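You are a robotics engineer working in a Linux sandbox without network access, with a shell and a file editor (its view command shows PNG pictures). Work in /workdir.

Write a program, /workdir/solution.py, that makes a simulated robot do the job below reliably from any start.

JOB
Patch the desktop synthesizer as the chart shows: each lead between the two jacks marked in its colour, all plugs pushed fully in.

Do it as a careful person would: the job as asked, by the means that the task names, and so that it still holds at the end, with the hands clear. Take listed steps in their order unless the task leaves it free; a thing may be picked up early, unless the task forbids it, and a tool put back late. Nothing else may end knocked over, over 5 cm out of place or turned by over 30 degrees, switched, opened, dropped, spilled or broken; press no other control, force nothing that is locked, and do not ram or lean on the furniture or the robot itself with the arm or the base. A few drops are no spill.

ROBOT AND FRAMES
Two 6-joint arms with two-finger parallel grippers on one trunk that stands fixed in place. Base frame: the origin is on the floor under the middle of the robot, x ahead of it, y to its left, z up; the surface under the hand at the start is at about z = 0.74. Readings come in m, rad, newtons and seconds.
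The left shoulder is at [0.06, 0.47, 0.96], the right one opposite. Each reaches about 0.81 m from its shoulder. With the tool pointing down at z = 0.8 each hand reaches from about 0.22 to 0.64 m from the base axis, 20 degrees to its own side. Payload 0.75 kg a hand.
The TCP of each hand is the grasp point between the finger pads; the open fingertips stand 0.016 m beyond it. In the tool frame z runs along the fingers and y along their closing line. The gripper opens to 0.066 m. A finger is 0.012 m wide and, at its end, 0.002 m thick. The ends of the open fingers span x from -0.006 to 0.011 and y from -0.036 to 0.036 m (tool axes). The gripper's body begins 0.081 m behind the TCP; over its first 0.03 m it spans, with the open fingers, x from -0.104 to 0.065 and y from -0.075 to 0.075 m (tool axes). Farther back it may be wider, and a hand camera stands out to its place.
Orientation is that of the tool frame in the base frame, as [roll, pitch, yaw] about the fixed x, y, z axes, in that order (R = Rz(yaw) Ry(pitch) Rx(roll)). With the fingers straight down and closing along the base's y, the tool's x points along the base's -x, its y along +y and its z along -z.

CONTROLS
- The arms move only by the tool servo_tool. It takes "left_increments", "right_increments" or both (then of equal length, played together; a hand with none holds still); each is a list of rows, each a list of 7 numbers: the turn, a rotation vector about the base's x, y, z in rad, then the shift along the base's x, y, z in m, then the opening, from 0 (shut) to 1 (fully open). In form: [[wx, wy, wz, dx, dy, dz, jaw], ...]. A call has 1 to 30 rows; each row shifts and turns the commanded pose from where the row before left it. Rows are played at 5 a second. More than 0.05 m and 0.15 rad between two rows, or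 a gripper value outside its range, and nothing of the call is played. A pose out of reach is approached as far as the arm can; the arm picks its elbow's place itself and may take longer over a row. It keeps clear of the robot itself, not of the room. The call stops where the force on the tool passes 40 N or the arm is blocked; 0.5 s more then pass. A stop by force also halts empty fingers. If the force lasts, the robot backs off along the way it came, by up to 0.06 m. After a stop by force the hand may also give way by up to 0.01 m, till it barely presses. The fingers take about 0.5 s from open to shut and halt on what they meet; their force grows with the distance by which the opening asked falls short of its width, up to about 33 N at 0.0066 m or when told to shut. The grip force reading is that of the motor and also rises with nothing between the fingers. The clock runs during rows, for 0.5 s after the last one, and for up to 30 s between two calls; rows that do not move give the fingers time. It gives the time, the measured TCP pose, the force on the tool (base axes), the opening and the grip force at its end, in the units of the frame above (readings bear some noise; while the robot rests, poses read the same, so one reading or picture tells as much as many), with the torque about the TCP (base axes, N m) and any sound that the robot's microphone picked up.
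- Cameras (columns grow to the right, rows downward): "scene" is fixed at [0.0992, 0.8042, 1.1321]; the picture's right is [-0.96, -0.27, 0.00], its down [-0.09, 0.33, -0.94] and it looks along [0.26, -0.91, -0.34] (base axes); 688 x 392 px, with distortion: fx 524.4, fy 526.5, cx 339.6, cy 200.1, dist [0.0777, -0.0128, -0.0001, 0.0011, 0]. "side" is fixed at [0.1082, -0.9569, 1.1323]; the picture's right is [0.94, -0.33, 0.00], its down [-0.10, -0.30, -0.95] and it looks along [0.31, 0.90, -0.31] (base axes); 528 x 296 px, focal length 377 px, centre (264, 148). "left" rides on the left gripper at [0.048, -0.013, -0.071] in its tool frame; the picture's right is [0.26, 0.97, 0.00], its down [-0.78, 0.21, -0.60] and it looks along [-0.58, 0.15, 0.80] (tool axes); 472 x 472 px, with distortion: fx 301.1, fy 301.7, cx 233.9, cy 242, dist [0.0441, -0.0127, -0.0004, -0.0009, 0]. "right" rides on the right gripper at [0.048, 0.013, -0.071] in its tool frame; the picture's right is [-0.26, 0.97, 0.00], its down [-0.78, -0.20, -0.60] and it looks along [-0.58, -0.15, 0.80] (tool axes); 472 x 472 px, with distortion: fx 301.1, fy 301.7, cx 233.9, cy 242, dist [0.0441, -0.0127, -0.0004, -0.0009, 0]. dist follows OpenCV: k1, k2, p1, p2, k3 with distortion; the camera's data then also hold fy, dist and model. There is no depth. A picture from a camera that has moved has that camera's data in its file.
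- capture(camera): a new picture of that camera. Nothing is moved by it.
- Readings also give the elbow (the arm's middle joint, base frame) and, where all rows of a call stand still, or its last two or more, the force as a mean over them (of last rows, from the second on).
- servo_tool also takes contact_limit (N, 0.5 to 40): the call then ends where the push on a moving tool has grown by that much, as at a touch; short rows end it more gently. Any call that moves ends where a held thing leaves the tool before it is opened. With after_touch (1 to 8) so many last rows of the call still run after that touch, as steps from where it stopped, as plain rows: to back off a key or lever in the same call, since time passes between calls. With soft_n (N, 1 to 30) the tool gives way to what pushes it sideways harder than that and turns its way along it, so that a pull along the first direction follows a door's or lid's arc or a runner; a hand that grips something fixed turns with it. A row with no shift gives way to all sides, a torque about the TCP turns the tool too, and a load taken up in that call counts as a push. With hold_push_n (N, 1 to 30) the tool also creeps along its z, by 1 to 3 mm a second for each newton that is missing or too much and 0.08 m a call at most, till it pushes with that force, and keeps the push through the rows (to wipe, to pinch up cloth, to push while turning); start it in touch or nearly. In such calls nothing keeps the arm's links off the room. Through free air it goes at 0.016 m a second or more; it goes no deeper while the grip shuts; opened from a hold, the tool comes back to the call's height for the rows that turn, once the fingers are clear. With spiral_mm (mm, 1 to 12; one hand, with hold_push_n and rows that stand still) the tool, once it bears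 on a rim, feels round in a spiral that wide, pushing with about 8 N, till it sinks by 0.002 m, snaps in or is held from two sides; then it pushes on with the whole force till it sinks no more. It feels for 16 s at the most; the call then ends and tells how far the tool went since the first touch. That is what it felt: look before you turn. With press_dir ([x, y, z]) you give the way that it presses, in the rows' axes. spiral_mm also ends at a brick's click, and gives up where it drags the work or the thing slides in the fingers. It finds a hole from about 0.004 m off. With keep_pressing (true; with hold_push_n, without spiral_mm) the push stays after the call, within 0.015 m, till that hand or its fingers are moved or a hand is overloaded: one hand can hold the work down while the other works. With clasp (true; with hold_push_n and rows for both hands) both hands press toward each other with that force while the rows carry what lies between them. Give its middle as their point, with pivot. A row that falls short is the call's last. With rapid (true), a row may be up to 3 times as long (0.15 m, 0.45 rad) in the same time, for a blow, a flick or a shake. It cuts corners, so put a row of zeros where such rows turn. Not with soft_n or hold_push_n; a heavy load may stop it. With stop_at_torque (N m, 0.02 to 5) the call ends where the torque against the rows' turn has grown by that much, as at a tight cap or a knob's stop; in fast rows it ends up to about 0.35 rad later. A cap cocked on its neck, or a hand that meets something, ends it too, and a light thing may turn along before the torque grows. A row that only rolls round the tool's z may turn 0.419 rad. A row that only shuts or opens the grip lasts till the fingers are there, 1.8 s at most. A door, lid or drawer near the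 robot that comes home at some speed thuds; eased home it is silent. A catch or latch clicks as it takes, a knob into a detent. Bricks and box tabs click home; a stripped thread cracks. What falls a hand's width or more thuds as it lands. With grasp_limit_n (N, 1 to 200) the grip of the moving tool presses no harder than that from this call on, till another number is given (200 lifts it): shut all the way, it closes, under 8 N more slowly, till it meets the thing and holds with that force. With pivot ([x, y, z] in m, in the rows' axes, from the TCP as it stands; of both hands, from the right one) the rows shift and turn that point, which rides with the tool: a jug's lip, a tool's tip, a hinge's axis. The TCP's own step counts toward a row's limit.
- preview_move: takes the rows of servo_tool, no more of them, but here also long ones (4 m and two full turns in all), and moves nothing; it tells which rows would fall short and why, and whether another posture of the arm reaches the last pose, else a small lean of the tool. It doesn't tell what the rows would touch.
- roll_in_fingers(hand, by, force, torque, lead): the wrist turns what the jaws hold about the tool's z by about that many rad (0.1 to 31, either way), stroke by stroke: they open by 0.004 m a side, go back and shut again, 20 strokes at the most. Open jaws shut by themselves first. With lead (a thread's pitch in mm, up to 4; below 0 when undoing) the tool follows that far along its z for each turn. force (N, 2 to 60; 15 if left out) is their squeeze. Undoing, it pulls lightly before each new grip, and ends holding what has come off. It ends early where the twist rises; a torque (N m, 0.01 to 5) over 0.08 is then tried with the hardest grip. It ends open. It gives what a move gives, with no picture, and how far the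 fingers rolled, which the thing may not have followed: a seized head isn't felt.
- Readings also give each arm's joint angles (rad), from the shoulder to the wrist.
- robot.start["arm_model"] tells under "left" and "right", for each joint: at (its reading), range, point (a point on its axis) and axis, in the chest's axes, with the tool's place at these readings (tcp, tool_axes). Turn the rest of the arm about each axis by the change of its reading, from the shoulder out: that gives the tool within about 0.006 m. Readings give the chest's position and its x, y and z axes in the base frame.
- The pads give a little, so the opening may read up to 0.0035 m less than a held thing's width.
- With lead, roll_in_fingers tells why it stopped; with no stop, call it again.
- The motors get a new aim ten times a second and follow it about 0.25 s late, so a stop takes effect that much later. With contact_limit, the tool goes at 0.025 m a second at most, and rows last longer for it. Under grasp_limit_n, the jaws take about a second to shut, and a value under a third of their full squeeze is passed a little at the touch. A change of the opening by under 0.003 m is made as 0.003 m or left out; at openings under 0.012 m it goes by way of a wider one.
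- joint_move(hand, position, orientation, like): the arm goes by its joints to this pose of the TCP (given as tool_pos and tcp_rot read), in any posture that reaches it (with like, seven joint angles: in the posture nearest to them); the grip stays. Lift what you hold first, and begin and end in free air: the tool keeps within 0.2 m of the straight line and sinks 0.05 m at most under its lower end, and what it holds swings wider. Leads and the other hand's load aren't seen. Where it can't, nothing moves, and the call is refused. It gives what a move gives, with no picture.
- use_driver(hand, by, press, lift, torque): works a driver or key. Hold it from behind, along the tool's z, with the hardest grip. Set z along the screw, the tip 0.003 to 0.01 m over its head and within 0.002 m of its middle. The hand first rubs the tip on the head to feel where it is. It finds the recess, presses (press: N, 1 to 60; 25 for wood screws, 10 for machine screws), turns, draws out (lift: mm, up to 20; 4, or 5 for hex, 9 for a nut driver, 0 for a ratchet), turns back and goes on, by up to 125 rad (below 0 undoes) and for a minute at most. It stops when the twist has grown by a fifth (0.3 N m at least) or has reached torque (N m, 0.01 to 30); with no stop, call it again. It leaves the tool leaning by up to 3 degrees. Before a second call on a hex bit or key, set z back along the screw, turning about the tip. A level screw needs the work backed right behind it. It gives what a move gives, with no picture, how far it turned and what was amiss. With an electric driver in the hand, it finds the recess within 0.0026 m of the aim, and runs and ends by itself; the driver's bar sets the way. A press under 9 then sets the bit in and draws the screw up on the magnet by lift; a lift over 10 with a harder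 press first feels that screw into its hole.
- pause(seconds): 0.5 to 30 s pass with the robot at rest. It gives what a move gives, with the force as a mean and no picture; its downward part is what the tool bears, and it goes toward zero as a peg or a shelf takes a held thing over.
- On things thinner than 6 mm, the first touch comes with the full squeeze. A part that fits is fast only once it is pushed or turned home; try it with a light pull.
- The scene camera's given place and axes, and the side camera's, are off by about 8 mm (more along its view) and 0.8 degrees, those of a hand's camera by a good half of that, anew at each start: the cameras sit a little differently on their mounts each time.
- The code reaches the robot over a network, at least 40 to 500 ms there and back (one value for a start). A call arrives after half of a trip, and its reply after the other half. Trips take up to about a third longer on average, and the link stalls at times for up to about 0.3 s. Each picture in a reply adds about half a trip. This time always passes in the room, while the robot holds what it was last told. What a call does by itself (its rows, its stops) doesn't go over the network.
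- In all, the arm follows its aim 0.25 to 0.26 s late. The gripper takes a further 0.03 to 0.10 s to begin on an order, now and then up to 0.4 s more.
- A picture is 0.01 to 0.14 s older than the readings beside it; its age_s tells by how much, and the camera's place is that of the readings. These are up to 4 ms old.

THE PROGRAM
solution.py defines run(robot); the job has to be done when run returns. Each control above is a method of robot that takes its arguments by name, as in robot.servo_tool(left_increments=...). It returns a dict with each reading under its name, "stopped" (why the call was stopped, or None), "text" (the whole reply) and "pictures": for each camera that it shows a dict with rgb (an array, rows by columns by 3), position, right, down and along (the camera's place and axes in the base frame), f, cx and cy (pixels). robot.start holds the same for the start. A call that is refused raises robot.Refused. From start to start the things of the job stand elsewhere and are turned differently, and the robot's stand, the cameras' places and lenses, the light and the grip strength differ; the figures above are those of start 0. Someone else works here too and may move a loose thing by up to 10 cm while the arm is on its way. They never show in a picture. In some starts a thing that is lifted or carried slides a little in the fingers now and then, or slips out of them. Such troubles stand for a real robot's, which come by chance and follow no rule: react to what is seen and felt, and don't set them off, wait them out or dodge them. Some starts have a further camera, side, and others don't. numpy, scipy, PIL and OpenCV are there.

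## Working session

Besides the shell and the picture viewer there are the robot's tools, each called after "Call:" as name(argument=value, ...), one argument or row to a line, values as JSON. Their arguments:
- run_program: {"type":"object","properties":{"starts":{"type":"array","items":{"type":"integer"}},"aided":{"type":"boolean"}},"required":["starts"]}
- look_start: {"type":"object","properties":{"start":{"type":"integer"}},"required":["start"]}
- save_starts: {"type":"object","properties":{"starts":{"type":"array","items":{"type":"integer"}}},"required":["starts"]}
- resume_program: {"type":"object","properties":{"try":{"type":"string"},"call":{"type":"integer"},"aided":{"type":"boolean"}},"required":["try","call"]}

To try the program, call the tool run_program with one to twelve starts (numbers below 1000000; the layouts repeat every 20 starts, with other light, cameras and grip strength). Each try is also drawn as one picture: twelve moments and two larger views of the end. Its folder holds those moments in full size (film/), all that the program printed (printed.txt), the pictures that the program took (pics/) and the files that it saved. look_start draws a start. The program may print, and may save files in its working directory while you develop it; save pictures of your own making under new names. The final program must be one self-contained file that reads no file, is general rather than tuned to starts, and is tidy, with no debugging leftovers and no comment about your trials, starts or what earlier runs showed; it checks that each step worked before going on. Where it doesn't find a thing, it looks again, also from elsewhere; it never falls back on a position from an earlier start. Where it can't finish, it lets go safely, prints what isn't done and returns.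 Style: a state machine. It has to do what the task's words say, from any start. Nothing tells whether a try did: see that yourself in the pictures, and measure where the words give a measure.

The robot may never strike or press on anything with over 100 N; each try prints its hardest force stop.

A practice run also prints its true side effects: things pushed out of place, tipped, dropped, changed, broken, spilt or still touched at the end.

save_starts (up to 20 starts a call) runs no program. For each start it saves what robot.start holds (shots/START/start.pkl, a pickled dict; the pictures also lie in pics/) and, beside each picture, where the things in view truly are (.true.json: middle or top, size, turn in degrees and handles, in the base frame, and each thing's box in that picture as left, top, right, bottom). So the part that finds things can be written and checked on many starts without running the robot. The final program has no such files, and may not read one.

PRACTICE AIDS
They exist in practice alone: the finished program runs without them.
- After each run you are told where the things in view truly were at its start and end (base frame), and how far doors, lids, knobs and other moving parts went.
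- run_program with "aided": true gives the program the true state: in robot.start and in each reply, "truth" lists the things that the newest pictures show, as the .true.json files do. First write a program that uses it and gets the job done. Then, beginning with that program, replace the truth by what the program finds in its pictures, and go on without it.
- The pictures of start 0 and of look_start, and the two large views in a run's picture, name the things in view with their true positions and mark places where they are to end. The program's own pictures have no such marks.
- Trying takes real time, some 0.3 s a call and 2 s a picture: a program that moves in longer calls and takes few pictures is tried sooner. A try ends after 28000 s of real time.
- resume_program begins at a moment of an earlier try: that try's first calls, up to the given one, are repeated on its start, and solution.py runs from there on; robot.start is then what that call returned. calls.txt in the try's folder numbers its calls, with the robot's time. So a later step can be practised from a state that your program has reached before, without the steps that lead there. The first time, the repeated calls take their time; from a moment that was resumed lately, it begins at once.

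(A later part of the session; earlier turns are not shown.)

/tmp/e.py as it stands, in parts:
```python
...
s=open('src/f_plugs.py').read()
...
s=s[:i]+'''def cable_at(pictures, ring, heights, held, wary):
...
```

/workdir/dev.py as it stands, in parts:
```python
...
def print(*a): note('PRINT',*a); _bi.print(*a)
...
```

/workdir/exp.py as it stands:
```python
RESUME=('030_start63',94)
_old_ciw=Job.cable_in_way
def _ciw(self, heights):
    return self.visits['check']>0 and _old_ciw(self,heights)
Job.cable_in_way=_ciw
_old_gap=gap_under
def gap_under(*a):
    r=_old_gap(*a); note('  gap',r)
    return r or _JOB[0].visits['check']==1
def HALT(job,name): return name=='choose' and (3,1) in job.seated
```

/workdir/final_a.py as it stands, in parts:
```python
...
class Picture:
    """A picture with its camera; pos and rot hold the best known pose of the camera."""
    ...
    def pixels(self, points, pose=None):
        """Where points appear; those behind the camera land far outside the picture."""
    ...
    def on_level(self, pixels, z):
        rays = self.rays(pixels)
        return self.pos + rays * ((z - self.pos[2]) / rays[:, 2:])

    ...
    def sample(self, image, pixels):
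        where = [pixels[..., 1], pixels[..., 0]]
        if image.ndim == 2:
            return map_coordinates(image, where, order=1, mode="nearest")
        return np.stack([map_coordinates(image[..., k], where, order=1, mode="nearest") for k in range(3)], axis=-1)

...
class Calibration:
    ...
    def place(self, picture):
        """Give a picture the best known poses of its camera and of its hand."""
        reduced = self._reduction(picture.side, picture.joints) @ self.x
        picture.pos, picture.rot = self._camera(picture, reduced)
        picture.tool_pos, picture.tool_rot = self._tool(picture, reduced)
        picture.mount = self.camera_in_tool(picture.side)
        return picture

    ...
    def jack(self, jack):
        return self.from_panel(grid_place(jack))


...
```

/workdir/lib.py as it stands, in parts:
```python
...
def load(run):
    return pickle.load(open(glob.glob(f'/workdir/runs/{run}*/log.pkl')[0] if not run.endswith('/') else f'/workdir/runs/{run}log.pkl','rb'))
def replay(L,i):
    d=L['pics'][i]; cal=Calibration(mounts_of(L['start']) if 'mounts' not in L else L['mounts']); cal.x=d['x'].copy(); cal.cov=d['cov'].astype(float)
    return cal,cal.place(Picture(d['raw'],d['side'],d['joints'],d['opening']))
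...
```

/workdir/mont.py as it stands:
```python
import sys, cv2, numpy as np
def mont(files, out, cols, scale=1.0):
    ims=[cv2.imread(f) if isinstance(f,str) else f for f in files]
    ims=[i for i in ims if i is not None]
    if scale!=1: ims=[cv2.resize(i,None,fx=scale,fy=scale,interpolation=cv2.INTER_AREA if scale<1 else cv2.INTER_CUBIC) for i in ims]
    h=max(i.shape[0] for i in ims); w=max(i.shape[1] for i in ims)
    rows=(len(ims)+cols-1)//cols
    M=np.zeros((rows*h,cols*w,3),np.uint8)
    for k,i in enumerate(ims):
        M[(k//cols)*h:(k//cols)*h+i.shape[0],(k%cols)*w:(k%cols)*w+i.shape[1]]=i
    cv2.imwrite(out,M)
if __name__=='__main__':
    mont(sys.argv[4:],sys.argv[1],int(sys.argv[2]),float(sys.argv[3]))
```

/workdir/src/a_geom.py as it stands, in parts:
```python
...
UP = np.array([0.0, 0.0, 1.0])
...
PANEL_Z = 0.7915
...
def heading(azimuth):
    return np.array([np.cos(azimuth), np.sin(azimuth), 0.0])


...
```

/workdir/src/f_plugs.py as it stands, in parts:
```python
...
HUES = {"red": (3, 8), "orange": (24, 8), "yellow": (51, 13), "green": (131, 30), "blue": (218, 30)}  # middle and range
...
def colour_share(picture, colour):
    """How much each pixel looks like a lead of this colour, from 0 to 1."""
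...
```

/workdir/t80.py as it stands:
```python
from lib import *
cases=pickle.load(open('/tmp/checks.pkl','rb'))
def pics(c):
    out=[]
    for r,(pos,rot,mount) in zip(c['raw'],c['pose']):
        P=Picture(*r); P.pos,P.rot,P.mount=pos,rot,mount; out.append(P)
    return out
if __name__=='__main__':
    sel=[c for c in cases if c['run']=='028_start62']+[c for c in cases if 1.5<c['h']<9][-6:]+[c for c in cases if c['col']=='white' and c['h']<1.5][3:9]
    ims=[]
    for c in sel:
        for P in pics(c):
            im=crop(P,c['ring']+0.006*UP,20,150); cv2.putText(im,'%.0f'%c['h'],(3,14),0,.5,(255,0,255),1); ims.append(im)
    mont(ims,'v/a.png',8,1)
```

View /workdir/v/a.png

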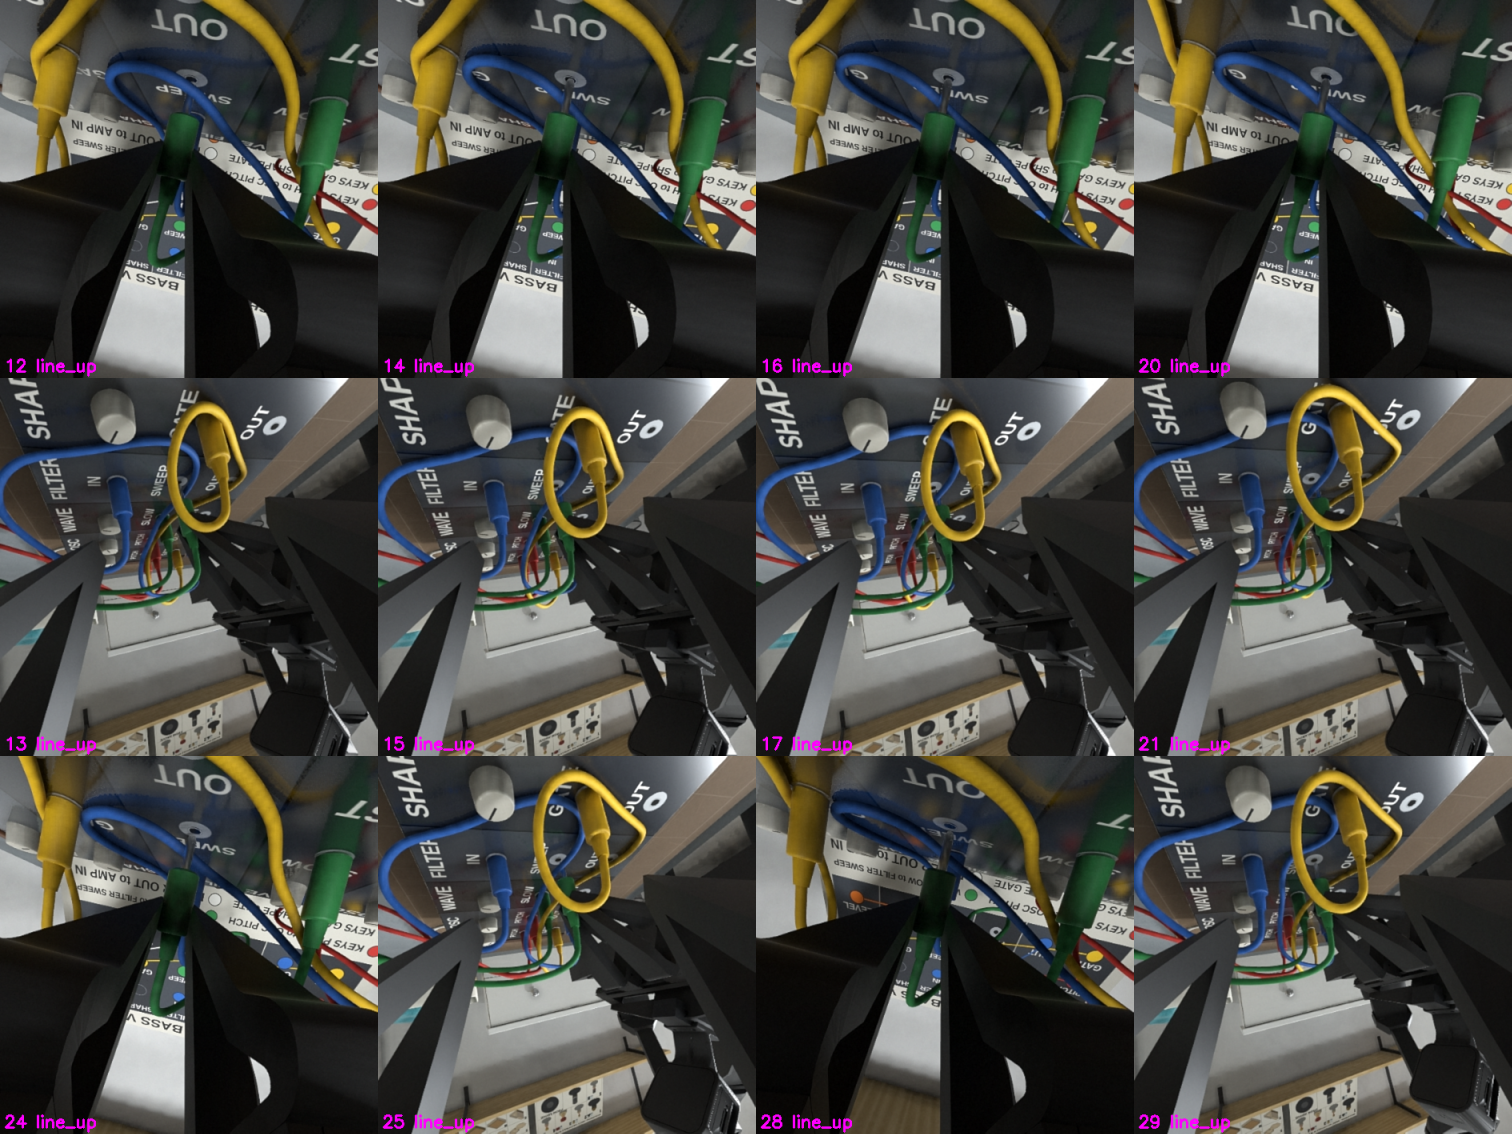

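```bash
cd /workdir; for f in t89.py t90.py t91.py t92.py; do echo "== $f"; cat $f; done; cat lib.py
```

```text
== t89.py
from lib import *
from t80 import cases,pics
def sp(views,colour,ring,w,nb):
    bare=[1-np.max([colour_share(v.picture,c) for c in HUES],axis=0) for v in views[:nb]]
    foot=[]
    for v in views[:nb]:
        az=np.arctan2(*(v.picture.pos-ring)[1::-1])
        foot.append(np.array([BARREL_RADIUS*heading(az+a)+(h-BARREL_HALF)*UP for a in(-0.6,0,0.6) for h in(0.0015,0.0022,0.003,0.0037)]))
    def poses(x): return ring+x,np.broadcast_to(-UP,x.shape)
    def merit(x):
        pen=sum(v.picture.sample(b,v.picture.pixels((ring+x)[:,None]+f)).sum(axis=1) for v,b,f in zip(views,bare,foot))*(colour!='white')
        return sum(view.match(*poses(x)) for view in views)-0.5*((x[:,:2]/0.0005)**2).sum(axis=1)-w*pen
    aside=(-0.0006,0,0.0006)
    fit=poses(climb(merit,grid_of(aside,aside,np.arange(BARREL_HALF-0.001,PIN_TIP,0.0005)),(0.0002,)*3))
    return (fit[0][0][2]-ring[2]-BARREL_HALF)*1000,[int(view.match(*fit)[0]) for view in views]
R=[]
for c in cases:
    P,Q=pics(c); V=[View(P),View(Q)]
    r=[sp(V[:1],c['col'],c['ring'],w,1) for w in(1,2)]+[sp(V,c['col'],c['ring'],2,nb) for nb in(1,2)]
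    R.append((c['h'],r))
    if c['h']>0.9 or max(x[0] for x in r)>2: print(c['run'],c['i'],c['col'],'h%.1f'%c['h'],*['%.1f %s'%x for x in r])
N=np.array([[x[0] for x in r] for h,r in R if -1<h<0.9]); print(np.percentile(N,[0,5,50,95,98],axis=0).round(1))
== t90.py
from lib import *
from t80 import cases,pics
def sp(v,bare,colour,ring,w,hs,cap):
    az=np.arctan2(*(v.picture.pos-ring)[1::-1])
    f=np.array([BARREL_RADIUS*heading(az+a)+(h-BARREL_HALF)*UP for a in(-0.6,0,0.6) for h in hs])
    def poses(x): return ring+x,np.broadcast_to(-UP,x.shape)
    def merit(x):
        pen=v.picture.sample(bare>cap if 0 else np.clip((bare-cap)/(1-cap),0,1),v.picture.pixels((ring+x)[:,None]+f)).mean(axis=1)*(colour!='white')
        return v.match(*poses(x))-0.5*((x[:,:2]/0.0005)**2).sum(axis=1)-w*pen
    aside=(-0.0006,0,0.0006)
    fit=poses(climb(merit,grid_of(aside,aside,np.arange(BARREL_HALF-0.001,PIN_TIP,0.0005)),(0.0002,)*3))
    return (fit[0][0][2]-ring[2]-BARREL_HALF)*1000,int(v.match(*fit)[0])
R=[]
for c in cases:
    P,Q=pics(c); V=View(P); bare=1-np.max([colour_share(P,k) for k in HUES],axis=0)
    r=[sp(V,bare,c['col'],c['ring'],*a) for a in((12,(0.0022,0.003),0),(20,(0.0022,0.003),0),(20,(0.0015,0.0022,0.003),0.6),(12,(0.0015,0.0025),0.7))]
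    R.append((c['h'],r))
    if 4.5>c['h']>0.9 or c['h']<1 and max(x[0] for x in r)>1.6: print(c['run'],c['i'],c['col'],'h%.1f'%c['h'],*['%.1f [%s]'%x for x in r])
N=np.array([[x[0] for x in r] for h,r in R if -1<h<0.9]); print(np.percentile(N,[0,5,50,95,98],axis=0).round(1))
== t91.py
from lib import *
from t82 import cases,pics
circle=np.array([heading(a) for a in np.linspace(0,2*np.pi,48,endpoint=False)]); offsets=np.vstack([r*circle for r in(0.004,0.006,0.0078)])
prev=None; tot=Counter()
for c in cases:
    after=prev is not None and (prev['run'],prev['jack'])==(c['run'],c['jack']) and (prev['next']=='sweep' or prev['after']); c['after']=after; prev=c
    if c['tag']=='line_up' and c['next'] in('land',): hs=(2,5,8,11)
    elif c['next']=='press': hs=(3,)
    else: continue
    P=pics(c); S=[{k:colour_share(p,k) for k in HUES} for p in P]; anyc=[np.max(list(s.values()),axis=0) for s in S]
    one=[];tol=[];two=[]
    for h in hs:
        px=[p.pixels(c['ring']+offsets+h*0.001*UP) for p in P]; a=[p.sample(s,x)>0.5 for p,s,x in zip(P,anyc,px)]
        o=t=w=0
        for k in HUES:
            if k==c['col']: continue
            v=[p.sample(s[k],x)>0.5 for p,s,x in zip(P,S,px)]
            o=max(o,v[0].sum()); t=max(t,(v[0]&a[1]).sum()); w=max(w,(v[0]&v[1]).sum())
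        one.append(int(o)); tol.append(int(t)); two.append(int(w))
    tot[c['tag'],after,'n']+=1
    for nm,v in(('one',one),('onelow',one[:2]),('tol',tol),('tollow',tol[:2]),('two',two)): tot[c['tag'],after,nm]+=max(v)>=12
    if after or max(tol)>=12: print(c['run'],c['i'],c['tag'],c['jack'],after,one,tol,two)
for k in sorted(tot): print(k,tot[k])
== t92.py
from lib import *
import json
from t80 import cases,pics
print([(c['run'],c['i'],round(c['h'],1)) for c in cases if c['h']<5 and gap_under(pics(c)[0],c['col'],c['ring'])], sum(gap_under(pics(c)[0],c['col'],c['ring']) for c in cases if c['h']>5))
ring=np.array([0.46,0.01,PANEL_Z])
def pic(n,px):
    f=glob.glob(f'runs/035_start86/pics/{n}_*.png')[0]; raw=json.load(open(f[:-3]+'json')); raw['rgb']=cv2.imread(f)[...,::-1]; P=Picture(raw)
    P.pos=P.pos+ring-P.on_level([px],PANEL_Z)[0]; return P
for a,b,h in((pic(552,(220,121.7)),pic(553,(232.5,119.2)),[.002,.005,.008,.011]),(pic(560,(221.3,147.5)),pic(561,(233,120.4)),[.003])):
    print([cable_at([a,b],ring,h,'green',w) for w in(False,True)])
for n,px in((577,(232.3,141.5)),(811,(233.8,135))):
    P=pic(n,px); print(gap_under(P,'green',ring)); cv2.imwrite(f'/tmp/c{n}.png',crop(P,ring,15,300,ring=ring))
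mont([cv2.imread(f'/tmp/c{n}.png') for n in(577,811)],'v/a.png',2,1)
import glob,pickle
for _f in sorted(glob.glob('/workdir/src/[a-y]_*.py')): exec(compile(open(_f).read(),_f,'exec'))
np.set_printoptions(precision=4, suppress=True, linewidth=170)
from mont import mont
def rpy(r): return Rotation.from_euler('xyz', r).as_matrix()
def q6(r,side): return np.delete(np.array(r[side+'_joint angles']),2)
def mounts_of(st):
    m={}
    for side in SIDES:
        p=Picture(st['pictures'][side]); R=rpy(st[side+'_tcp_rot']); m[side]=(R.T@(p.pos-st[side+'_tool_pos']),R.T@p.rot)
    return m
def pic_of(cal,raw,r,side):
    p=Picture(raw,side,q6(r,side),r[side+'_opening']); cal.moved(side,p.joints); return cal.place(p)
def load(run):
    return pickle.load(open(glob.glob(f'/workdir/runs/{run}*/log.pkl')[0] if not run.endswith('/') else f'/workdir/runs/{run}log.pkl','rb'))
def replay(L,i):
    d=L['pics'][i]; cal=Calibration(mounts_of(L['start']) if 'mounts' not in L else L['mounts']); cal.x=d['x'].copy(); cal.cov=d['cov'].astype(float)
    return cal,cal.place(Picture(d['raw'],d['side'],d['joints'],d['opening']))
exec(open('/workdir/draw.py').read())
```

```bash
cd /workdir; cat t82.py | head -30; cat > t93.py <<'E'
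from lib import *
import json
circle=np.array([heading(a) for a in np.linspace(0,2*np.pi,48,endpoint=False)]); offsets=np.vstack([r*circle for r in(0.004,0.006,0.0078)])
def counts(P,ring,held,hs):
    S=[{k:colour_share(p,k) for k in HUES} for p in P]; anyc=[np.max(list(s.values()),axis=0) for s in S]
    out=[]
    for h in hs:
        px=[p.pixels(ring+offsets+h*0.001*UP) for p in P]; a=[p.sample(s,x)>0.5 for p,s,x in zip(P,anyc,px)]
        o=t=w=0
        for k in HUES:
            if k==held: continue
            v=[p.sample(s[k],x)>0.5 for p,s,x in zip(P,S,px)]
            o=max(o,v[0].sum()); t=max(t,(v[0]&a[1]).sum()); w=max(w,(v[0]&v[1]).sum())
        out.append((h,int(o),int(t),int(w)))
    return out
ring=np.array([0.46,0.01,PANEL_Z])
def pic(n,px):
    f=glob.glob(f'runs/035_start86/pics/{n}_*.png')[0]; raw=json.load(open(f[:-3]+'json')); raw['rgb']=cv2.imread(f)[...,::-1]; P=Picture(raw)
    P.pos=P.pos+ring-P.on_level([px],PANEL_Z)[0]; return P
print('86',counts([pic(552,(220,121.7)),pic(553,(232.5,119.2))],ring,'green',(2,3,5,8,11)))
print('86',counts([pic(560,(221.3,147.5)),pic(561,(233,120.4))],ring,'green',(2,3,5,8,11)))
L=load('037_start63/')
for i in (12,14,16,20,24,28,30):
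    cal,b=replay(L,i+1); _,a=replay(L,i); a=cal.place(a)
    print(i,counts([a,b],cal.jack((3,1)),'green',(2,3,5,8,11)))
E
python t93.py
```

```text
from lib import *
cases=pickle.load(open('/tmp/hovers.pkl','rb'))
def pics(c):
    out=[]
    for r,(pos,rot,mount) in zip(c['raw'],c['pose']):
        P=Picture(*r); P.pos,P.rot,P.mount=pos,rot,mount; out.append(P)
    return out
if __name__=='__main__':
  circle=np.array([heading(a) for a in np.linspace(0,2*np.pi,48,endpoint=False)]); offsets=np.vstack([r*circle for r in(0.004,0.006,0.0078)])
  for c in cases:
    if not(c['tag']=='line_up' and c['next'] in('land','sweep') or c['next']=='press'): continue
    P=pics(c); out=[]
    for col in set(c['seated'].values())-{c['col']}:
        sh=[colour_share(p,col) for p in P]
        n=[int((np.min([p.sample(s,p.pixels(c['ring']+offsets+h*UP)) for p,s in zip(P,sh)],axis=0)>0.5).sum()) for h in np.arange(0.002,0.0141,0.002)]
        if max(n)>=4 and col!='white': out.append((col,n))
    if out: print(c['run'],c['i'],c['tag'],c['next'],c['jack'],*out)
86 [(2, 19, 13, 2), (3, 24, 18, 2), (5, 39, 32, 0), (8, 31, 19, 6), (11, 26, 11, 4)]
86 [(2, 34, 27, 0), (3, 43, 37, 0), (5, 37, 37, 0), (8, 4, 1, 0), (11, 0, 0, 0)]
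12 [(2, 85, 54, 1), (3, 97, 63, 6), (5, 97, 80, 36), (8, 83, 67, 19), (11, 64, 44, 0)]
14 [(2, 19, 14, 0), (3, 34, 20, 0), (5, 60, 37, 16), (8, 80, 60, 24), (11, 69, 46, 5)]
16 [(2, 10, 9, 0), (3, 10, 8, 0), (5, 38, 25, 9), (8, 86, 67, 25), (11, 88, 53, 13)]
20 [(2, 13, 1, 0), (3, 18, 3, 3), (5, 41, 12, 9), (8, 83, 54, 48), (11, 77, 32, 25)]
24 [(2, 19, 4, 4), (3, 17, 11, 11), (5, 46, 18, 12), (8, 106, 73, 67), (11, 79, 28, 14)]
28 [(2, 65, 1, 0), (3, 59, 6, 0), (5, 52, 7, 0), (8, 94, 10, 0), (11, 102, 20, 0)]
30 [(2, 70, 23, 0), (3, 59, 37, 0), (5, 91, 43, 0), (8, 26, 7, 0), (11, 12, 9, 0)]
```

```bash
cd /workdir; : > exp.py; cat src/[a-y]_*.py > solution.py; python /tmp/unused.py; cp solution.py final_b.py; cp -r src src_037; wc -l solution.py; grep -n "open(\|pickle\|truth" solution.py
```

```text
undefined []
141 2178 []
2177 solution.py
```

Call:
run_program(
  starts=[92,93,94,95,96,97,98,99,100,101,102,106],
  aided=false,
)

```text
start 92: the program ran to its end; ended at 1200 s after 631 calls; force stops 0; side effects: none; picture: runs/038_start92/film.png
truly, at the start (base frame, m): green patch lead middle [0.366, 0.275, 0.751]; green patch plug middle [0.235, 0.292, 0.755], turned -90.0 degrees; green patch plug middle [0.235, 0.258, 0.755], turned -90.0 degrees; red patch lead middle [0.366, 0.205, 0.751]; red patch plug middle [0.235, 0.222, 0.755], turned -90.0 degrees; red patch plug middle [0.235, 0.188, 0.755], turned -90.0 degrees; white patch lead middle [0.366, 0.135, 0.751]; white patch plug middle [0.235, 0.152, 0.755], turned -90.0 degrees; white patch plug middle [0.235, 0.118, 0.755], turned -90.0 degrees; yellow patch lead middle [0.366, -0.285, 0.751]; yellow patch plug middle [0.235, -0.267, 0.755], turned -90.0 degrees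; yellow patch plug middle [0.235, -0.302, 0.755], turned -90.0 degrees; orange patch lead middle [0.366, -0.355, 0.751]; orange patch plug middle [0.235, -0.337, 0.755], turned -90.0 degrees; orange patch plug middle [0.235, -0.372, 0.755], turned -90.0 degrees; blue patch lead middle [0.366, -0.425, 0.751]
truly, at the end (base frame, m): green patch lead middle [0.427, -0.092, 0.803]; green patch plug middle [0.353, -0.05, 0.801], turned 170.0 degrees; green patch plug middle [0.353, -0.102, 0.801], turned -172.0 degrees; red patch lead middle [0.436, 0.015, 0.825]; red patch plug middle [0.353, 0.054, 0.801], turned -172.0 degrees; red patch plug middle [0.353, 0.002, 0.801], turned -104.0 degrees; white patch lead middle [0.391, -0.148, 0.808]; white patch plug middle [0.353, -0.206, 0.801], turned -134.0 degrees; white patch plug middle [0.311, -0.102, 0.801], turned 174.0 degrees; yellow patch lead middle [0.388, -0.037, 0.842]; yellow patch plug middle [0.311, 0.054, 0.801], turned -153.0 degrees; yellow patch plug middle [0.353, -0.153, 0.801], turned -75.0 degrees; orange patch lead middle [0.391, -0.181, 0.825]; orange patch plug middle [0.311, -0.206, 0.802], turned -80.0 degrees; orange patch plug middle [0.312, -0.154, 0.801], turned 84.0 degrees; blue patch lead middle [0.412, -0.001, 0.844]

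start 93: the program ran to its end; ended at 1605 s after 948 calls; force stops 0; side effects: none; picture: runs/038_start93/film.png
truly, at the start (base frame, m): green patch lead middle [0.514, 0.265, 0.751]; green patch plug middle [0.384, 0.281, 0.755], turned -89.0 degrees; green patch plug middle [0.384, 0.246, 0.755], turned -89.0 degrees; red patch lead middle [0.515, 0.195, 0.751]; red patch plug middle [0.384, 0.211, 0.755], turned -89.0 degrees; red patch plug middle [0.385, 0.176, 0.755], turned -89.0 degrees; white patch lead middle [0.516, 0.125, 0.751]; white patch plug middle [0.385, 0.141, 0.755], turned -89.0 degrees; white patch plug middle [0.385, 0.106, 0.755], turned -89.0 degrees; yellow patch lead middle [0.52, -0.295, 0.751]; yellow patch plug middle [0.389, -0.279, 0.755], turned -89.0 degrees; yellow patch plug middle [0.39, -0.314, 0.755], turned -89.0 degrees; orange patch lead middle [0.521, -0.365, 0.751]; orange patch plug middle [0.39, -0.349, 0.755], turned -89.0 degrees; orange patch plug middle [0.39, -0.384, 0.755], turned -89.0 degrees; blue patch lead middle [0.522, -0.436, 0.751]
truly, at the end (base frame, m): green patch lead middle [0.587, -0.09, 0.853]; green patch plug middle [0.506, -0.111, 0.801], turned 153.0 degrees; green patch plug middle [0.506, -0.059, 0.801], turned 178.0 degrees; red patch lead middle [0.583, 0.02, 0.818]; red patch plug middle [0.505, 0.045, 0.801], turned -95.0 degrees; red patch plug middle [0.505, -0.007, 0.801], turned -17.0 degrees; white patch lead middle [0.487, -0.128, 0.831]; white patch plug middle [0.507, -0.215, 0.801], turned -176.0 degrees; white patch plug middle [0.464, -0.112, 0.801], turned -180.0 degrees; yellow patch lead middle [0.506, -0.089, 0.823]; yellow patch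 plug middle [0.463, 0.044, 0.801], turned -144.0 degrees; yellow patch plug middle [0.507, -0.163, 0.801], turned -91.0 degrees; orange patch lead middle [0.541, -0.171, 0.848]; orange patch plug middle [0.465, -0.164, 0.801], turned 117.0 degrees; orange patch plug middle [0.465, -0.216, 0.801], turned -102.0 degrees; blue patch lead middle [0.568, -0.015, 0.847]
Trouble: the fingers did not get round the red plug
Trouble: the white plug was missed
Trouble: the white plug could not be seen over its jack

start 94: the program ran to its end; ended at 1001 s after 596 calls; force stops 0; side effects: none; picture: runs/038_start94/film.png
truly, at the start (base frame, m): green patch lead middle [0.456, 0.315, 0.751]; green patch plug middle [0.325, 0.328, 0.755], turned -88.0 degrees; green patch plug middle [0.326, 0.293, 0.755], turned -88.0 degrees; red patch lead middle [0.458, 0.245, 0.751]; red patch plug middle [0.327, 0.258, 0.755], turned -88.0 degrees; red patch plug middle [0.328, 0.223, 0.755], turned -88.0 degrees; white patch lead middle [0.461, 0.175, 0.751]; white patch plug middle [0.329, 0.188, 0.755], turned -88.0 degrees; white patch plug middle [0.33, 0.153, 0.755], turned -88.0 degrees; yellow patch lead middle [0.475, -0.245, 0.751]; yellow patch plug middle [0.344, -0.231, 0.755], turned -88.0 degrees; yellow patch plug middle [0.345, -0.266, 0.755], turned -88.0 degrees; orange patch lead middle [0.477, -0.315, 0.751]; orange patch plug middle [0.346, -0.301, 0.755], turned -88.0 degrees; orange patch plug middle [0.347, -0.336, 0.755], turned -88.0 degrees; blue patch lead middle [0.48, -0.385, 0.751]
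truly, at the end (base frame, m): green patch lead middle [0.539, -0.039, 0.845]; green patch plug middle [0.456, -0.061, 0.801], turned -144.0 degrees; green patch plug middle [0.454, -0.009, 0.801], turned -101.0 degrees; red patch lead middle [0.529, 0.056, 0.815]; red patch plug middle [0.453, 0.043, 0.801], turned 150.0 degrees; red patch plug middle [0.451, 0.095, 0.801], turned -92.0 degrees; white patch lead middle [0.445, -0.068, 0.833]; white patch plug middle [0.414, -0.063, 0.801], turned -96.0 degrees; white patch plug middle [0.459, -0.165, 0.801], turned 25.0 degrees; yellow patch lead middle [0.457, -0.035, 0.823]; yellow patch plug middle [0.409, 0.093, 0.801], turned -142.0 degrees; yellow patch plug middle [0.458, -0.113, 0.801], turned -101.0 degrees; orange patch lead middle [0.498, -0.129, 0.852]; orange patch plug middle [0.417, -0.167, 0.801], turned -99.0 degrees; orange patch plug middle [0.416, -0.115, 0.801], turned -26.0 degrees; blue patch lead middle [0.514, 0.038, 0.842]

start 95: the program ran to its end; ended at 1096 s after 589 calls; force stops 0; side effects: none; picture: runs/038_start95/film.png
truly, at the start (base frame, m): green patch lead middle [0.474, 0.379, 0.751]; green patch plug middle [0.343, 0.397, 0.755], turned -90.0 degrees; green patch plug middle [0.343, 0.362, 0.755], turned -90.0 degrees; red patch lead middle [0.473, 0.309, 0.751]; red patch plug middle [0.343, 0.327, 0.755], turned -90.0 degrees; red patch plug middle [0.343, 0.292, 0.755], turned -90.0 degrees; white patch lead middle [0.473, 0.239, 0.751]; white patch plug middle [0.343, 0.257, 0.755], turned -90.0 degrees; white patch plug middle [0.343, 0.222, 0.755], turned -90.0 degrees; yellow patch lead middle [0.473, -0.181, 0.751]; yellow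 patch plug middle [0.343, -0.163, 0.755], turned -90.0 degrees; yellow patch plug middle [0.343, -0.198, 0.755], turned -90.0 degrees; orange patch lead middle [0.473, -0.251, 0.751]; orange patch plug middle [0.343, -0.233, 0.755], turned -90.0 degrees; orange patch plug middle [0.343, -0.268, 0.755], turned -90.0 degrees; blue patch lead middle [0.473, -0.321, 0.751]
truly, at the end (base frame, m): green patch lead middle [0.537, 0.025, 0.809]; green patch plug middle [0.461, 0.004, 0.801], turned -166.0 degrees; green patch plug middle [0.461, 0.056, 0.801], turned -100.0 degrees; red patch lead middle [0.54, 0.116, 0.828]; red patch plug middle [0.461, 0.108, 0.801], turned 157.0 degrees; red patch plug middle [0.461, 0.16, 0.801], turned -94.0 degrees; white patch lead middle [0.521, -0.02, 0.832]; white patch plug middle [0.461, -0.1, 0.801], turned -116.0 degrees; white patch plug middle [0.419, 0.004, 0.801], turned 92.0 degrees; yellow patch lead middle [0.497, 0.066, 0.846]; yellow patch plug middle [0.419, 0.16, 0.801], turned -100.0 degrees; yellow patch plug middle [0.461, -0.048, 0.801], turned -84.0 degrees; orange patch lead middle [0.501, -0.061, 0.847]; orange patch plug middle [0.419, -0.1, 0.802], turned -85.0 degrees; orange patch plug middle [0.419, -0.048, 0.801], turned -6.0 degrees; blue patch lead middle [0.486, 0.024, 0.822]

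start 96: the program ran to its end; ended at 1014 s after 596 calls; force stops 0; side effects: none; picture: runs/038_start96/film.png
truly, at the start (base frame, m): green patch lead middle [0.475, 0.325, 0.751]; green patch plug middle [0.345, 0.344, 0.755], turned -91.0 degrees; green patch plug middle [0.345, 0.309, 0.755], turned -91.0 degrees; red patch lead middle [0.475, 0.255, 0.751]; red patch plug middle [0.344, 0.274, 0.755], turned -91.0 degrees; red patch plug middle [0.344, 0.239, 0.755], turned -91.0 degrees; white patch lead middle [0.474, 0.185, 0.751]; white patch plug middle [0.344, 0.204, 0.755], turned -91.0 degrees; white patch plug middle [0.343, 0.169, 0.755], turned -91.0 degrees; yellow patch lead middle [0.47, -0.235, 0.751]; yellow patch plug middle [0.34, -0.216, 0.755], turned -91.0 degrees; yellow patch plug middle [0.339, -0.251, 0.755], turned -91.0 degrees; orange patch lead middle [0.469, -0.305, 0.751]; orange patch plug middle [0.339, -0.286, 0.755], turned -91.0 degrees; orange patch plug middle [0.339, -0.321, 0.755], turned -91.0 degrees; blue patch lead middle [0.469, -0.375, 0.751]
truly, at the end (base frame, m): green patch lead middle [0.544, -0.026, 0.847]; green patch plug middle [0.46, 0.002, 0.801], turned 161.0 degrees; green patch plug middle [0.459, -0.05, 0.801], turned -103.0 degrees; red patch lead middle [0.54, 0.064, 0.831]; red patch plug middle [0.46, 0.054, 0.801], turned 150.0 degrees; red patch plug middle [0.461, 0.106, 0.801], turned -103.0 degrees; white patch lead middle [0.507, -0.08, 0.826]; white patch plug middle [0.417, -0.05, 0.801], turned -103.0 degrees; white patch plug middle [0.459, -0.154, 0.801], turned -43.0 degrees; yellow patch lead middle [0.461, -0.035, 0.824]; yellow patch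 plug middle [0.419, 0.106, 0.801], turned -166.0 degrees; yellow patch plug middle [0.459, -0.102, 0.801], turned -97.0 degrees; orange patch lead middle [0.499, -0.114, 0.852]; orange patch plug middle [0.417, -0.154, 0.801], turned -81.0 degrees; orange patch plug middle [0.417, -0.102, 0.801], turned -5.0 degrees; blue patch lead middle [0.524, 0.044, 0.849]

start 97: the program ran to its end; ended at 1186 s after 634 calls; force stops 0; side effects: none; picture: runs/038_start97/film.png
truly, at the start (base frame, m): green patch lead middle [0.466, 0.325, 0.751]; green patch plug middle [0.335, 0.342, 0.755], turned -90.0 degrees; green patch plug middle [0.335, 0.307, 0.755], turned -90.0 degrees; red patch lead middle [0.466, 0.255, 0.751]; red patch plug middle [0.335, 0.272, 0.755], turned -90.0 degrees; red patch plug middle [0.335, 0.237, 0.755], turned -90.0 degrees; white patch lead middle [0.466, 0.185, 0.751]; white patch plug middle [0.335, 0.202, 0.755], turned -90.0 degrees; white patch plug middle [0.335, 0.167, 0.755], turned -90.0 degrees; yellow patch lead middle [0.466, -0.235, 0.751]; yellow patch plug middle [0.335, -0.218, 0.755], turned -90.0 degrees; yellow patch plug middle [0.335, -0.253, 0.755], turned -90.0 degrees; orange patch lead middle [0.466, -0.305, 0.751]; orange patch plug middle [0.335, -0.288, 0.755], turned -90.0 degrees; orange patch plug middle [0.335, -0.323, 0.755], turned -90.0 degrees; blue patch lead middle [0.466, -0.376, 0.751]
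truly, at the end (base frame, m): green patch lead middle [0.485, 0.034, 0.847]; green patch plug middle [0.453, 0.001, 0.801], turned 162.0 degrees; green patch plug middle [0.454, -0.051, 0.801], turned 34.0 degrees; red patch lead middle [0.533, 0.072, 0.816]; red patch plug middle [0.454, 0.053, 0.801], turned 150.0 degrees; red patch plug middle [0.454, 0.105, 0.801], turned -95.0 degrees; white patch lead middle [0.506, -0.078, 0.855]; white patch plug middle [0.454, -0.155, 0.801], turned -140.0 degrees; white patch plug middle [0.412, -0.051, 0.801], turned -116.0 degrees; yellow patch lead middle [0.453, -0.026, 0.822]; yellow patch plug middle [0.411, 0.105, 0.802], turned -154.0 degrees; yellow patch plug middle [0.454, -0.103, 0.801], turned -83.0 degrees; orange patch lead middle [0.495, -0.122, 0.859]; orange patch plug middle [0.412, -0.155, 0.802], turned -87.0 degrees; orange patch plug middle [0.412, -0.103, 0.801], turned -19.0 degrees; blue patch lead middle [0.514, 0.041, 0.838]

start 98: the program ran to its end; ended at 1117 s after 558 calls; force stops 0; side effects: none; picture: runs/038_start98/film.png
truly, at the start (base frame, m): green patch lead middle [0.466, 0.325, 0.751]; green patch plug middle [0.335, 0.342, 0.755], turned -90.0 degrees; green patch plug middle [0.335, 0.307, 0.755], turned -90.0 degrees; red patch lead middle [0.466, 0.255, 0.751]; red patch plug middle [0.335, 0.272, 0.755], turned -90.0 degrees; red patch plug middle [0.335, 0.237, 0.755], turned -90.0 degrees; white patch lead middle [0.466, 0.185, 0.751]; white patch plug middle [0.335, 0.202, 0.755], turned -90.0 degrees; white patch plug middle [0.335, 0.167, 0.755], turned -90.0 degrees; yellow patch lead middle [0.466, -0.235, 0.751]; yellow patch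 plug middle [0.335, -0.218, 0.755], turned -90.0 degrees; yellow patch plug middle [0.335, -0.253, 0.755], turned -90.0 degrees; orange patch lead middle [0.466, -0.305, 0.751]; orange patch plug middle [0.335, -0.288, 0.755], turned -90.0 degrees; orange patch plug middle [0.335, -0.323, 0.755], turned -90.0 degrees; blue patch lead middle [0.466, -0.376, 0.751]
truly, at the end (base frame, m): green patch lead middle [0.541, -0.016, 0.849]; green patch plug middle [0.454, 0.0, 0.801], turned -99.0 degrees; green patch plug middle [0.454, -0.052, 0.801], turned -108.0 degrees; red patch lead middle [0.535, 0.064, 0.831]; red patch plug middle [0.454, 0.052, 0.801], turned 150.0 degrees; red patch plug middle [0.454, 0.104, 0.801], turned -104.0 degrees; white patch lead middle [0.501, -0.084, 0.826]; white patch plug middle [0.412, -0.052, 0.801], turned -120.0 degrees; white patch plug middle [0.454, -0.156, 0.801], turned -12.0 degrees; yellow patch lead middle [0.455, -0.027, 0.826]; yellow patch plug middle [0.412, 0.104, 0.801], turned -141.0 degrees; yellow patch plug middle [0.454, -0.104, 0.801], turned -101.0 degrees; orange patch lead middle [0.495, -0.122, 0.848]; orange patch plug middle [0.412, -0.156, 0.801], turned -98.0 degrees; orange patch plug middle [0.412, -0.104, 0.801], turned -38.0 degrees; blue patch lead middle [0.516, 0.043, 0.853]

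start 99: the program ran to its end; ended at 1225 s after 586 calls; force stops 0; side effects: none; picture: runs/038_start99/film.png
truly, at the start (base frame, m): green patch lead middle [0.466, 0.325, 0.751]; green patch plug middle [0.335, 0.342, 0.755], turned -90.0 degrees; green patch plug middle [0.335, 0.307, 0.755], turned -90.0 degrees; red patch lead middle [0.466, 0.255, 0.751]; red patch plug middle [0.335, 0.272, 0.755], turned -90.0 degrees; red patch plug middle [0.335, 0.237, 0.755], turned -90.0 degrees; white patch lead middle [0.466, 0.185, 0.751]; white patch plug middle [0.335, 0.202, 0.755], turned -90.0 degrees; white patch plug middle [0.335, 0.167, 0.755], turned -90.0 degrees; yellow patch lead middle [0.466, -0.235, 0.751]; yellow patch plug middle [0.335, -0.218, 0.755], turned -90.0 degrees; yellow patch plug middle [0.335, -0.253, 0.755], turned -90.0 degrees; orange patch lead middle [0.466, -0.305, 0.751]; orange patch plug middle [0.335, -0.288, 0.755], turned -90.0 degrees; orange patch plug middle [0.335, -0.323, 0.755], turned -90.0 degrees; blue patch lead middle [0.466, -0.376, 0.751]
truly, at the end (base frame, m): green patch lead middle [0.542, -0.022, 0.833]; green patch plug middle [0.454, 0.001, 0.801], turned -103.0 degrees; green patch plug middle [0.454, -0.051, 0.801], turned -119.0 degrees; red patch lead middle [0.532, 0.065, 0.824]; red patch plug middle [0.453, 0.053, 0.801], turned 149.0 degrees; red patch plug middle [0.453, 0.105, 0.801], turned -91.0 degrees; white patch lead middle [0.501, -0.081, 0.825]; white patch plug middle [0.412, -0.052, 0.801], turned -115.0 degrees; white patch plug middle [0.454, -0.155, 0.801], turned -27.0 degrees; yellow patch lead middle [0.436, -0.031, 0.818]; yellow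 patch plug middle [0.411, 0.105, 0.801], turned 178.0 degrees; yellow patch plug middle [0.454, -0.103, 0.801], turned -100.0 degrees; orange patch lead middle [0.484, -0.096, 0.843]; orange patch plug middle [0.412, -0.104, 0.801], turned -164.0 degrees; orange patch plug middle [0.412, -0.155, 0.801], turned -83.0 degrees; blue patch lead middle [0.517, 0.042, 0.844]

start 100: the program ran to its end; ended at 1134 s after 571 calls; force stops 0; side effects: none; picture: runs/038_start100/film.png
truly, at the start (base frame, m): green patch lead middle [0.356, 0.277, 0.751]; green patch plug middle [0.225, 0.292, 0.755], turned -89.0 degrees; green patch plug middle [0.226, 0.257, 0.755], turned -89.0 degrees; red patch lead middle [0.357, 0.207, 0.751]; red patch plug middle [0.226, 0.222, 0.755], turned -89.0 degrees; red patch plug middle [0.227, 0.187, 0.755], turned -89.0 degrees; white patch lead middle [0.359, 0.137, 0.751]; white patch plug middle [0.228, 0.152, 0.755], turned -89.0 degrees; white patch plug middle [0.228, 0.117, 0.755], turned -89.0 degrees; yellow patch lead middle [0.366, -0.283, 0.751]; yellow patch plug middle [0.235, -0.268, 0.755], turned -89.0 degrees; yellow patch plug middle [0.236, -0.303, 0.755], turned -89.0 degrees; orange patch lead middle [0.368, -0.353, 0.751]; orange patch plug middle [0.236, -0.338, 0.755], turned -89.0 degrees; orange patch plug middle [0.237, -0.373, 0.755], turned -89.0 degrees; blue patch lead middle [0.369, -0.424, 0.751]
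truly, at the end (base frame, m): green patch lead middle [0.428, -0.077, 0.8]; green patch plug middle [0.349, -0.046, 0.801], turned -127.0 degrees; green patch plug middle [0.35, -0.098, 0.801], turned -123.0 degrees; red patch lead middle [0.431, 0.02, 0.823]; red patch plug middle [0.348, 0.057, 0.801], turned -162.0 degrees; red patch plug middle [0.349, 0.005, 0.801], turned -103.0 degrees; white patch lead middle [0.362, -0.13, 0.821]; white patch plug middle [0.352, -0.202, 0.801], turned -139.0 degrees; white patch plug middle [0.308, -0.099, 0.802], turned 128.0 degrees; yellow patch lead middle [0.385, -0.033, 0.842]; yellow patch plug middle [0.306, 0.057, 0.801], turned -158.0 degrees; yellow patch plug middle [0.351, -0.15, 0.802], turned -91.0 degrees; orange patch lead middle [0.39, -0.166, 0.823]; orange patch plug middle [0.31, -0.203, 0.802], turned -86.0 degrees; orange patch plug middle [0.309, -0.151, 0.801], turned -24.0 degrees; blue patch lead middle [0.409, -0.001, 0.84]

start 101: the program ran to its end; ended at 1144 s after 593 calls; force stops 0; side effects: none; picture: runs/038_start101/film.png
truly, at the start (base frame, m): green patch lead middle [0.467, 0.326, 0.751]; green patch plug middle [0.336, 0.342, 0.755], turned -89.0 degrees; green patch plug middle [0.337, 0.307, 0.755], turned -90.0 degrees; red patch lead middle [0.468, 0.256, 0.751]; red patch plug middle [0.337, 0.272, 0.755], turned -89.0 degrees; red patch plug middle [0.337, 0.237, 0.755], turned -90.0 degrees; white patch lead middle [0.468, 0.186, 0.751]; white patch plug middle [0.337, 0.202, 0.755], turned -89.0 degrees; white patch plug middle [0.338, 0.167, 0.755], turned -90.0 degrees; yellow patch lead middle [0.472, -0.234, 0.751]; yellow patch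 plug middle [0.341, -0.218, 0.755], turned -89.0 degrees; yellow patch plug middle [0.341, -0.253, 0.755], turned -90.0 degrees; orange patch lead middle [0.472, -0.304, 0.751]; orange patch plug middle [0.341, -0.288, 0.755], turned -89.0 degrees; orange patch plug middle [0.342, -0.323, 0.755], turned -90.0 degrees; blue patch lead middle [0.473, -0.374, 0.751]
truly, at the end (base frame, m): green patch lead middle [0.545, -0.015, 0.834]; green patch plug middle [0.457, 0.002, 0.801], turned -97.0 degrees; green patch plug middle [0.457, -0.05, 0.801], turned -110.0 degrees; red patch lead middle [0.536, 0.068, 0.824]; red patch plug middle [0.457, 0.054, 0.801], turned 138.0 degrees; red patch plug middle [0.456, 0.106, 0.801], turned -89.0 degrees; white patch lead middle [0.509, -0.085, 0.824]; white patch plug middle [0.415, -0.05, 0.801], turned -104.0 degrees; white patch plug middle [0.458, -0.154, 0.801], turned -18.0 degrees; yellow patch lead middle [0.462, -0.026, 0.827]; yellow patch plug middle [0.414, 0.106, 0.801], turned -159.0 degrees; yellow patch plug middle [0.458, -0.102, 0.801], turned -87.0 degrees; orange patch lead middle [0.499, -0.12, 0.852]; orange patch plug middle [0.416, -0.154, 0.802], turned -94.0 degrees; orange patch plug middle [0.416, -0.103, 0.801], turned -30.0 degrees; blue patch lead middle [0.517, 0.049, 0.847]

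start 102: the program ran to its end; ended at 1040 s after 619 calls; force stops 0; side effects: none; picture: runs/038_start102/film.png
truly, at the start (base frame, m): green patch lead middle [0.47, 0.312, 0.751]; green patch plug middle [0.34, 0.331, 0.755], turned -91.0 degrees; green patch plug middle [0.339, 0.296, 0.755], turned -91.0 degrees; red patch lead middle [0.469, 0.242, 0.751]; red patch plug middle [0.339, 0.261, 0.755], turned -91.0 degrees; red patch plug middle [0.338, 0.226, 0.755], turned -91.0 degrees; white patch lead middle [0.469, 0.172, 0.751]; white patch plug middle [0.338, 0.191, 0.755], turned -91.0 degrees; white patch plug middle [0.338, 0.156, 0.755], turned -91.0 degrees; yellow patch lead middle [0.464, -0.248, 0.751]; yellow patch plug middle [0.333, -0.229, 0.755], turned -91.0 degrees; yellow patch plug middle [0.333, -0.264, 0.755], turned -91.0 degrees; orange patch lead middle [0.463, -0.318, 0.751]; orange patch plug middle [0.332, -0.299, 0.755], turned -91.0 degrees; orange patch plug middle [0.332, -0.334, 0.755], turned -91.0 degrees; blue patch lead middle [0.462, -0.388, 0.751]
truly, at the end (base frame, m): green patch lead middle [0.54, -0.033, 0.842]; green patch plug middle [0.454, -0.012, 0.801], turned 154.0 degrees; green patch plug middle [0.454, -0.064, 0.801], turned -99.0 degrees; red patch lead middle [0.53, 0.054, 0.808]; red patch plug middle [0.455, 0.04, 0.801], turned 155.0 degrees; red patch plug middle [0.456, 0.092, 0.801], turned -97.0 degrees; white patch lead middle [0.507, -0.106, 0.825]; white patch plug middle [0.412, -0.063, 0.801], turned -114.0 degrees; white patch plug middle [0.453, -0.167, 0.801], turned -9.0 degrees; yellow patch lead middle [0.492, -0.011, 0.827]; yellow patch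 plug middle [0.414, 0.093, 0.801], turned -140.0 degrees; yellow patch plug middle [0.453, -0.115, 0.801], turned -79.0 degrees; orange patch lead middle [0.495, -0.134, 0.85]; orange patch plug middle [0.411, -0.167, 0.801], turned -81.0 degrees; orange patch plug middle [0.412, -0.115, 0.801], turned -28.0 degrees; blue patch lead middle [0.516, 0.032, 0.839]

start 106: the program ran to its end; ended at 968 s after 587 calls; force stops 0; side effects: none; picture: runs/038_start106/film.png
truly, at the start (base frame, m): green patch lead middle [0.471, 0.333, 0.751]; green patch plug middle [0.341, 0.349, 0.755], turned -90.0 degrees; green patch plug middle [0.341, 0.315, 0.755], turned -90.0 degrees; red patch lead middle [0.472, 0.263, 0.751]; red patch plug middle [0.341, 0.279, 0.755], turned -90.0 degrees; red patch plug middle [0.341, 0.244, 0.755], turned -90.0 degrees; white patch lead middle [0.472, 0.193, 0.751]; white patch plug middle [0.341, 0.209, 0.755], turned -90.0 degrees; white patch plug middle [0.342, 0.175, 0.755], turned -90.0 degrees; yellow patch lead middle [0.474, -0.227, 0.751]; yellow patch plug middle [0.344, -0.211, 0.755], turned -90.0 degrees; yellow patch plug middle [0.344, -0.245, 0.755], turned -90.0 degrees; orange patch lead middle [0.475, -0.297, 0.751]; orange patch plug middle [0.344, -0.281, 0.755], turned -90.0 degrees; orange patch plug middle [0.344, -0.315, 0.755], turned -90.0 degrees; blue patch lead middle [0.475, -0.368, 0.751]
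truly, at the end (base frame, m): green patch lead middle [0.55, -0.015, 0.837]; green patch plug middle [0.461, 0.008, 0.801], turned -113.0 degrees; green patch plug middle [0.461, -0.044, 0.801], turned -116.0 degrees; red patch lead middle [0.539, 0.071, 0.82]; red patch plug middle [0.461, 0.06, 0.801], turned 151.0 degrees; red patch plug middle [0.46, 0.112, 0.801], turned -102.0 degrees; white patch lead middle [0.515, -0.088, 0.826]; white patch plug middle [0.419, -0.044, 0.801], turned -113.0 degrees; white patch plug middle [0.462, -0.147, 0.801], turned -7.0 degrees; yellow patch lead middle [0.443, -0.023, 0.818]; yellow patch plug middle [0.418, 0.112, 0.801], turned -174.0 degrees; yellow patch plug middle [0.462, -0.095, 0.801], turned -87.0 degrees; orange patch lead middle [0.501, -0.101, 0.848]; orange patch plug middle [0.42, -0.148, 0.802], turned -81.0 degrees; orange patch plug middle [0.42, -0.096, 0.801], turned -18.0 degrees; blue patch lead middle [0.523, 0.053, 0.841]
```

```bash
cd /workdir; ls runs/038_start92 runs/038_start92/film; ls runs/038_start92/pics | tail -16; for s in 92 93 94 95 96 97 98 99 100 101 102 106; do echo $s $(cat runs/038_start$s/printed.txt | tr '\n' ';'); done
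```

```text
runs/038_start92:
calls.txt
film
film.png
pics
printed.txt
solution.py

runs/038_start92/film:
00_0s.png
01_39s.png
02_82s.png
03_122s.png
04_179s.png
05_260s.png
06_412s.png
07_576s.png
08_747s.png
09_878s.png
10_1031s.png
11_1200s.png
670_right.json
670_right.png
671_left.json
671_left.png
676_left.json
676_left.png
678_left.json
678_left.png
680_left.json
680_left.png
683_right.json
683_right.png
685_right.json
685_right.png
687_right.json
687_right.png
92
93 Trouble: the fingers did not get round the red plug;Trouble: the white plug was missed;Trouble: the white plug could not be seen over its jack;
94
95
96
97
98
99
100
101
102
106
```

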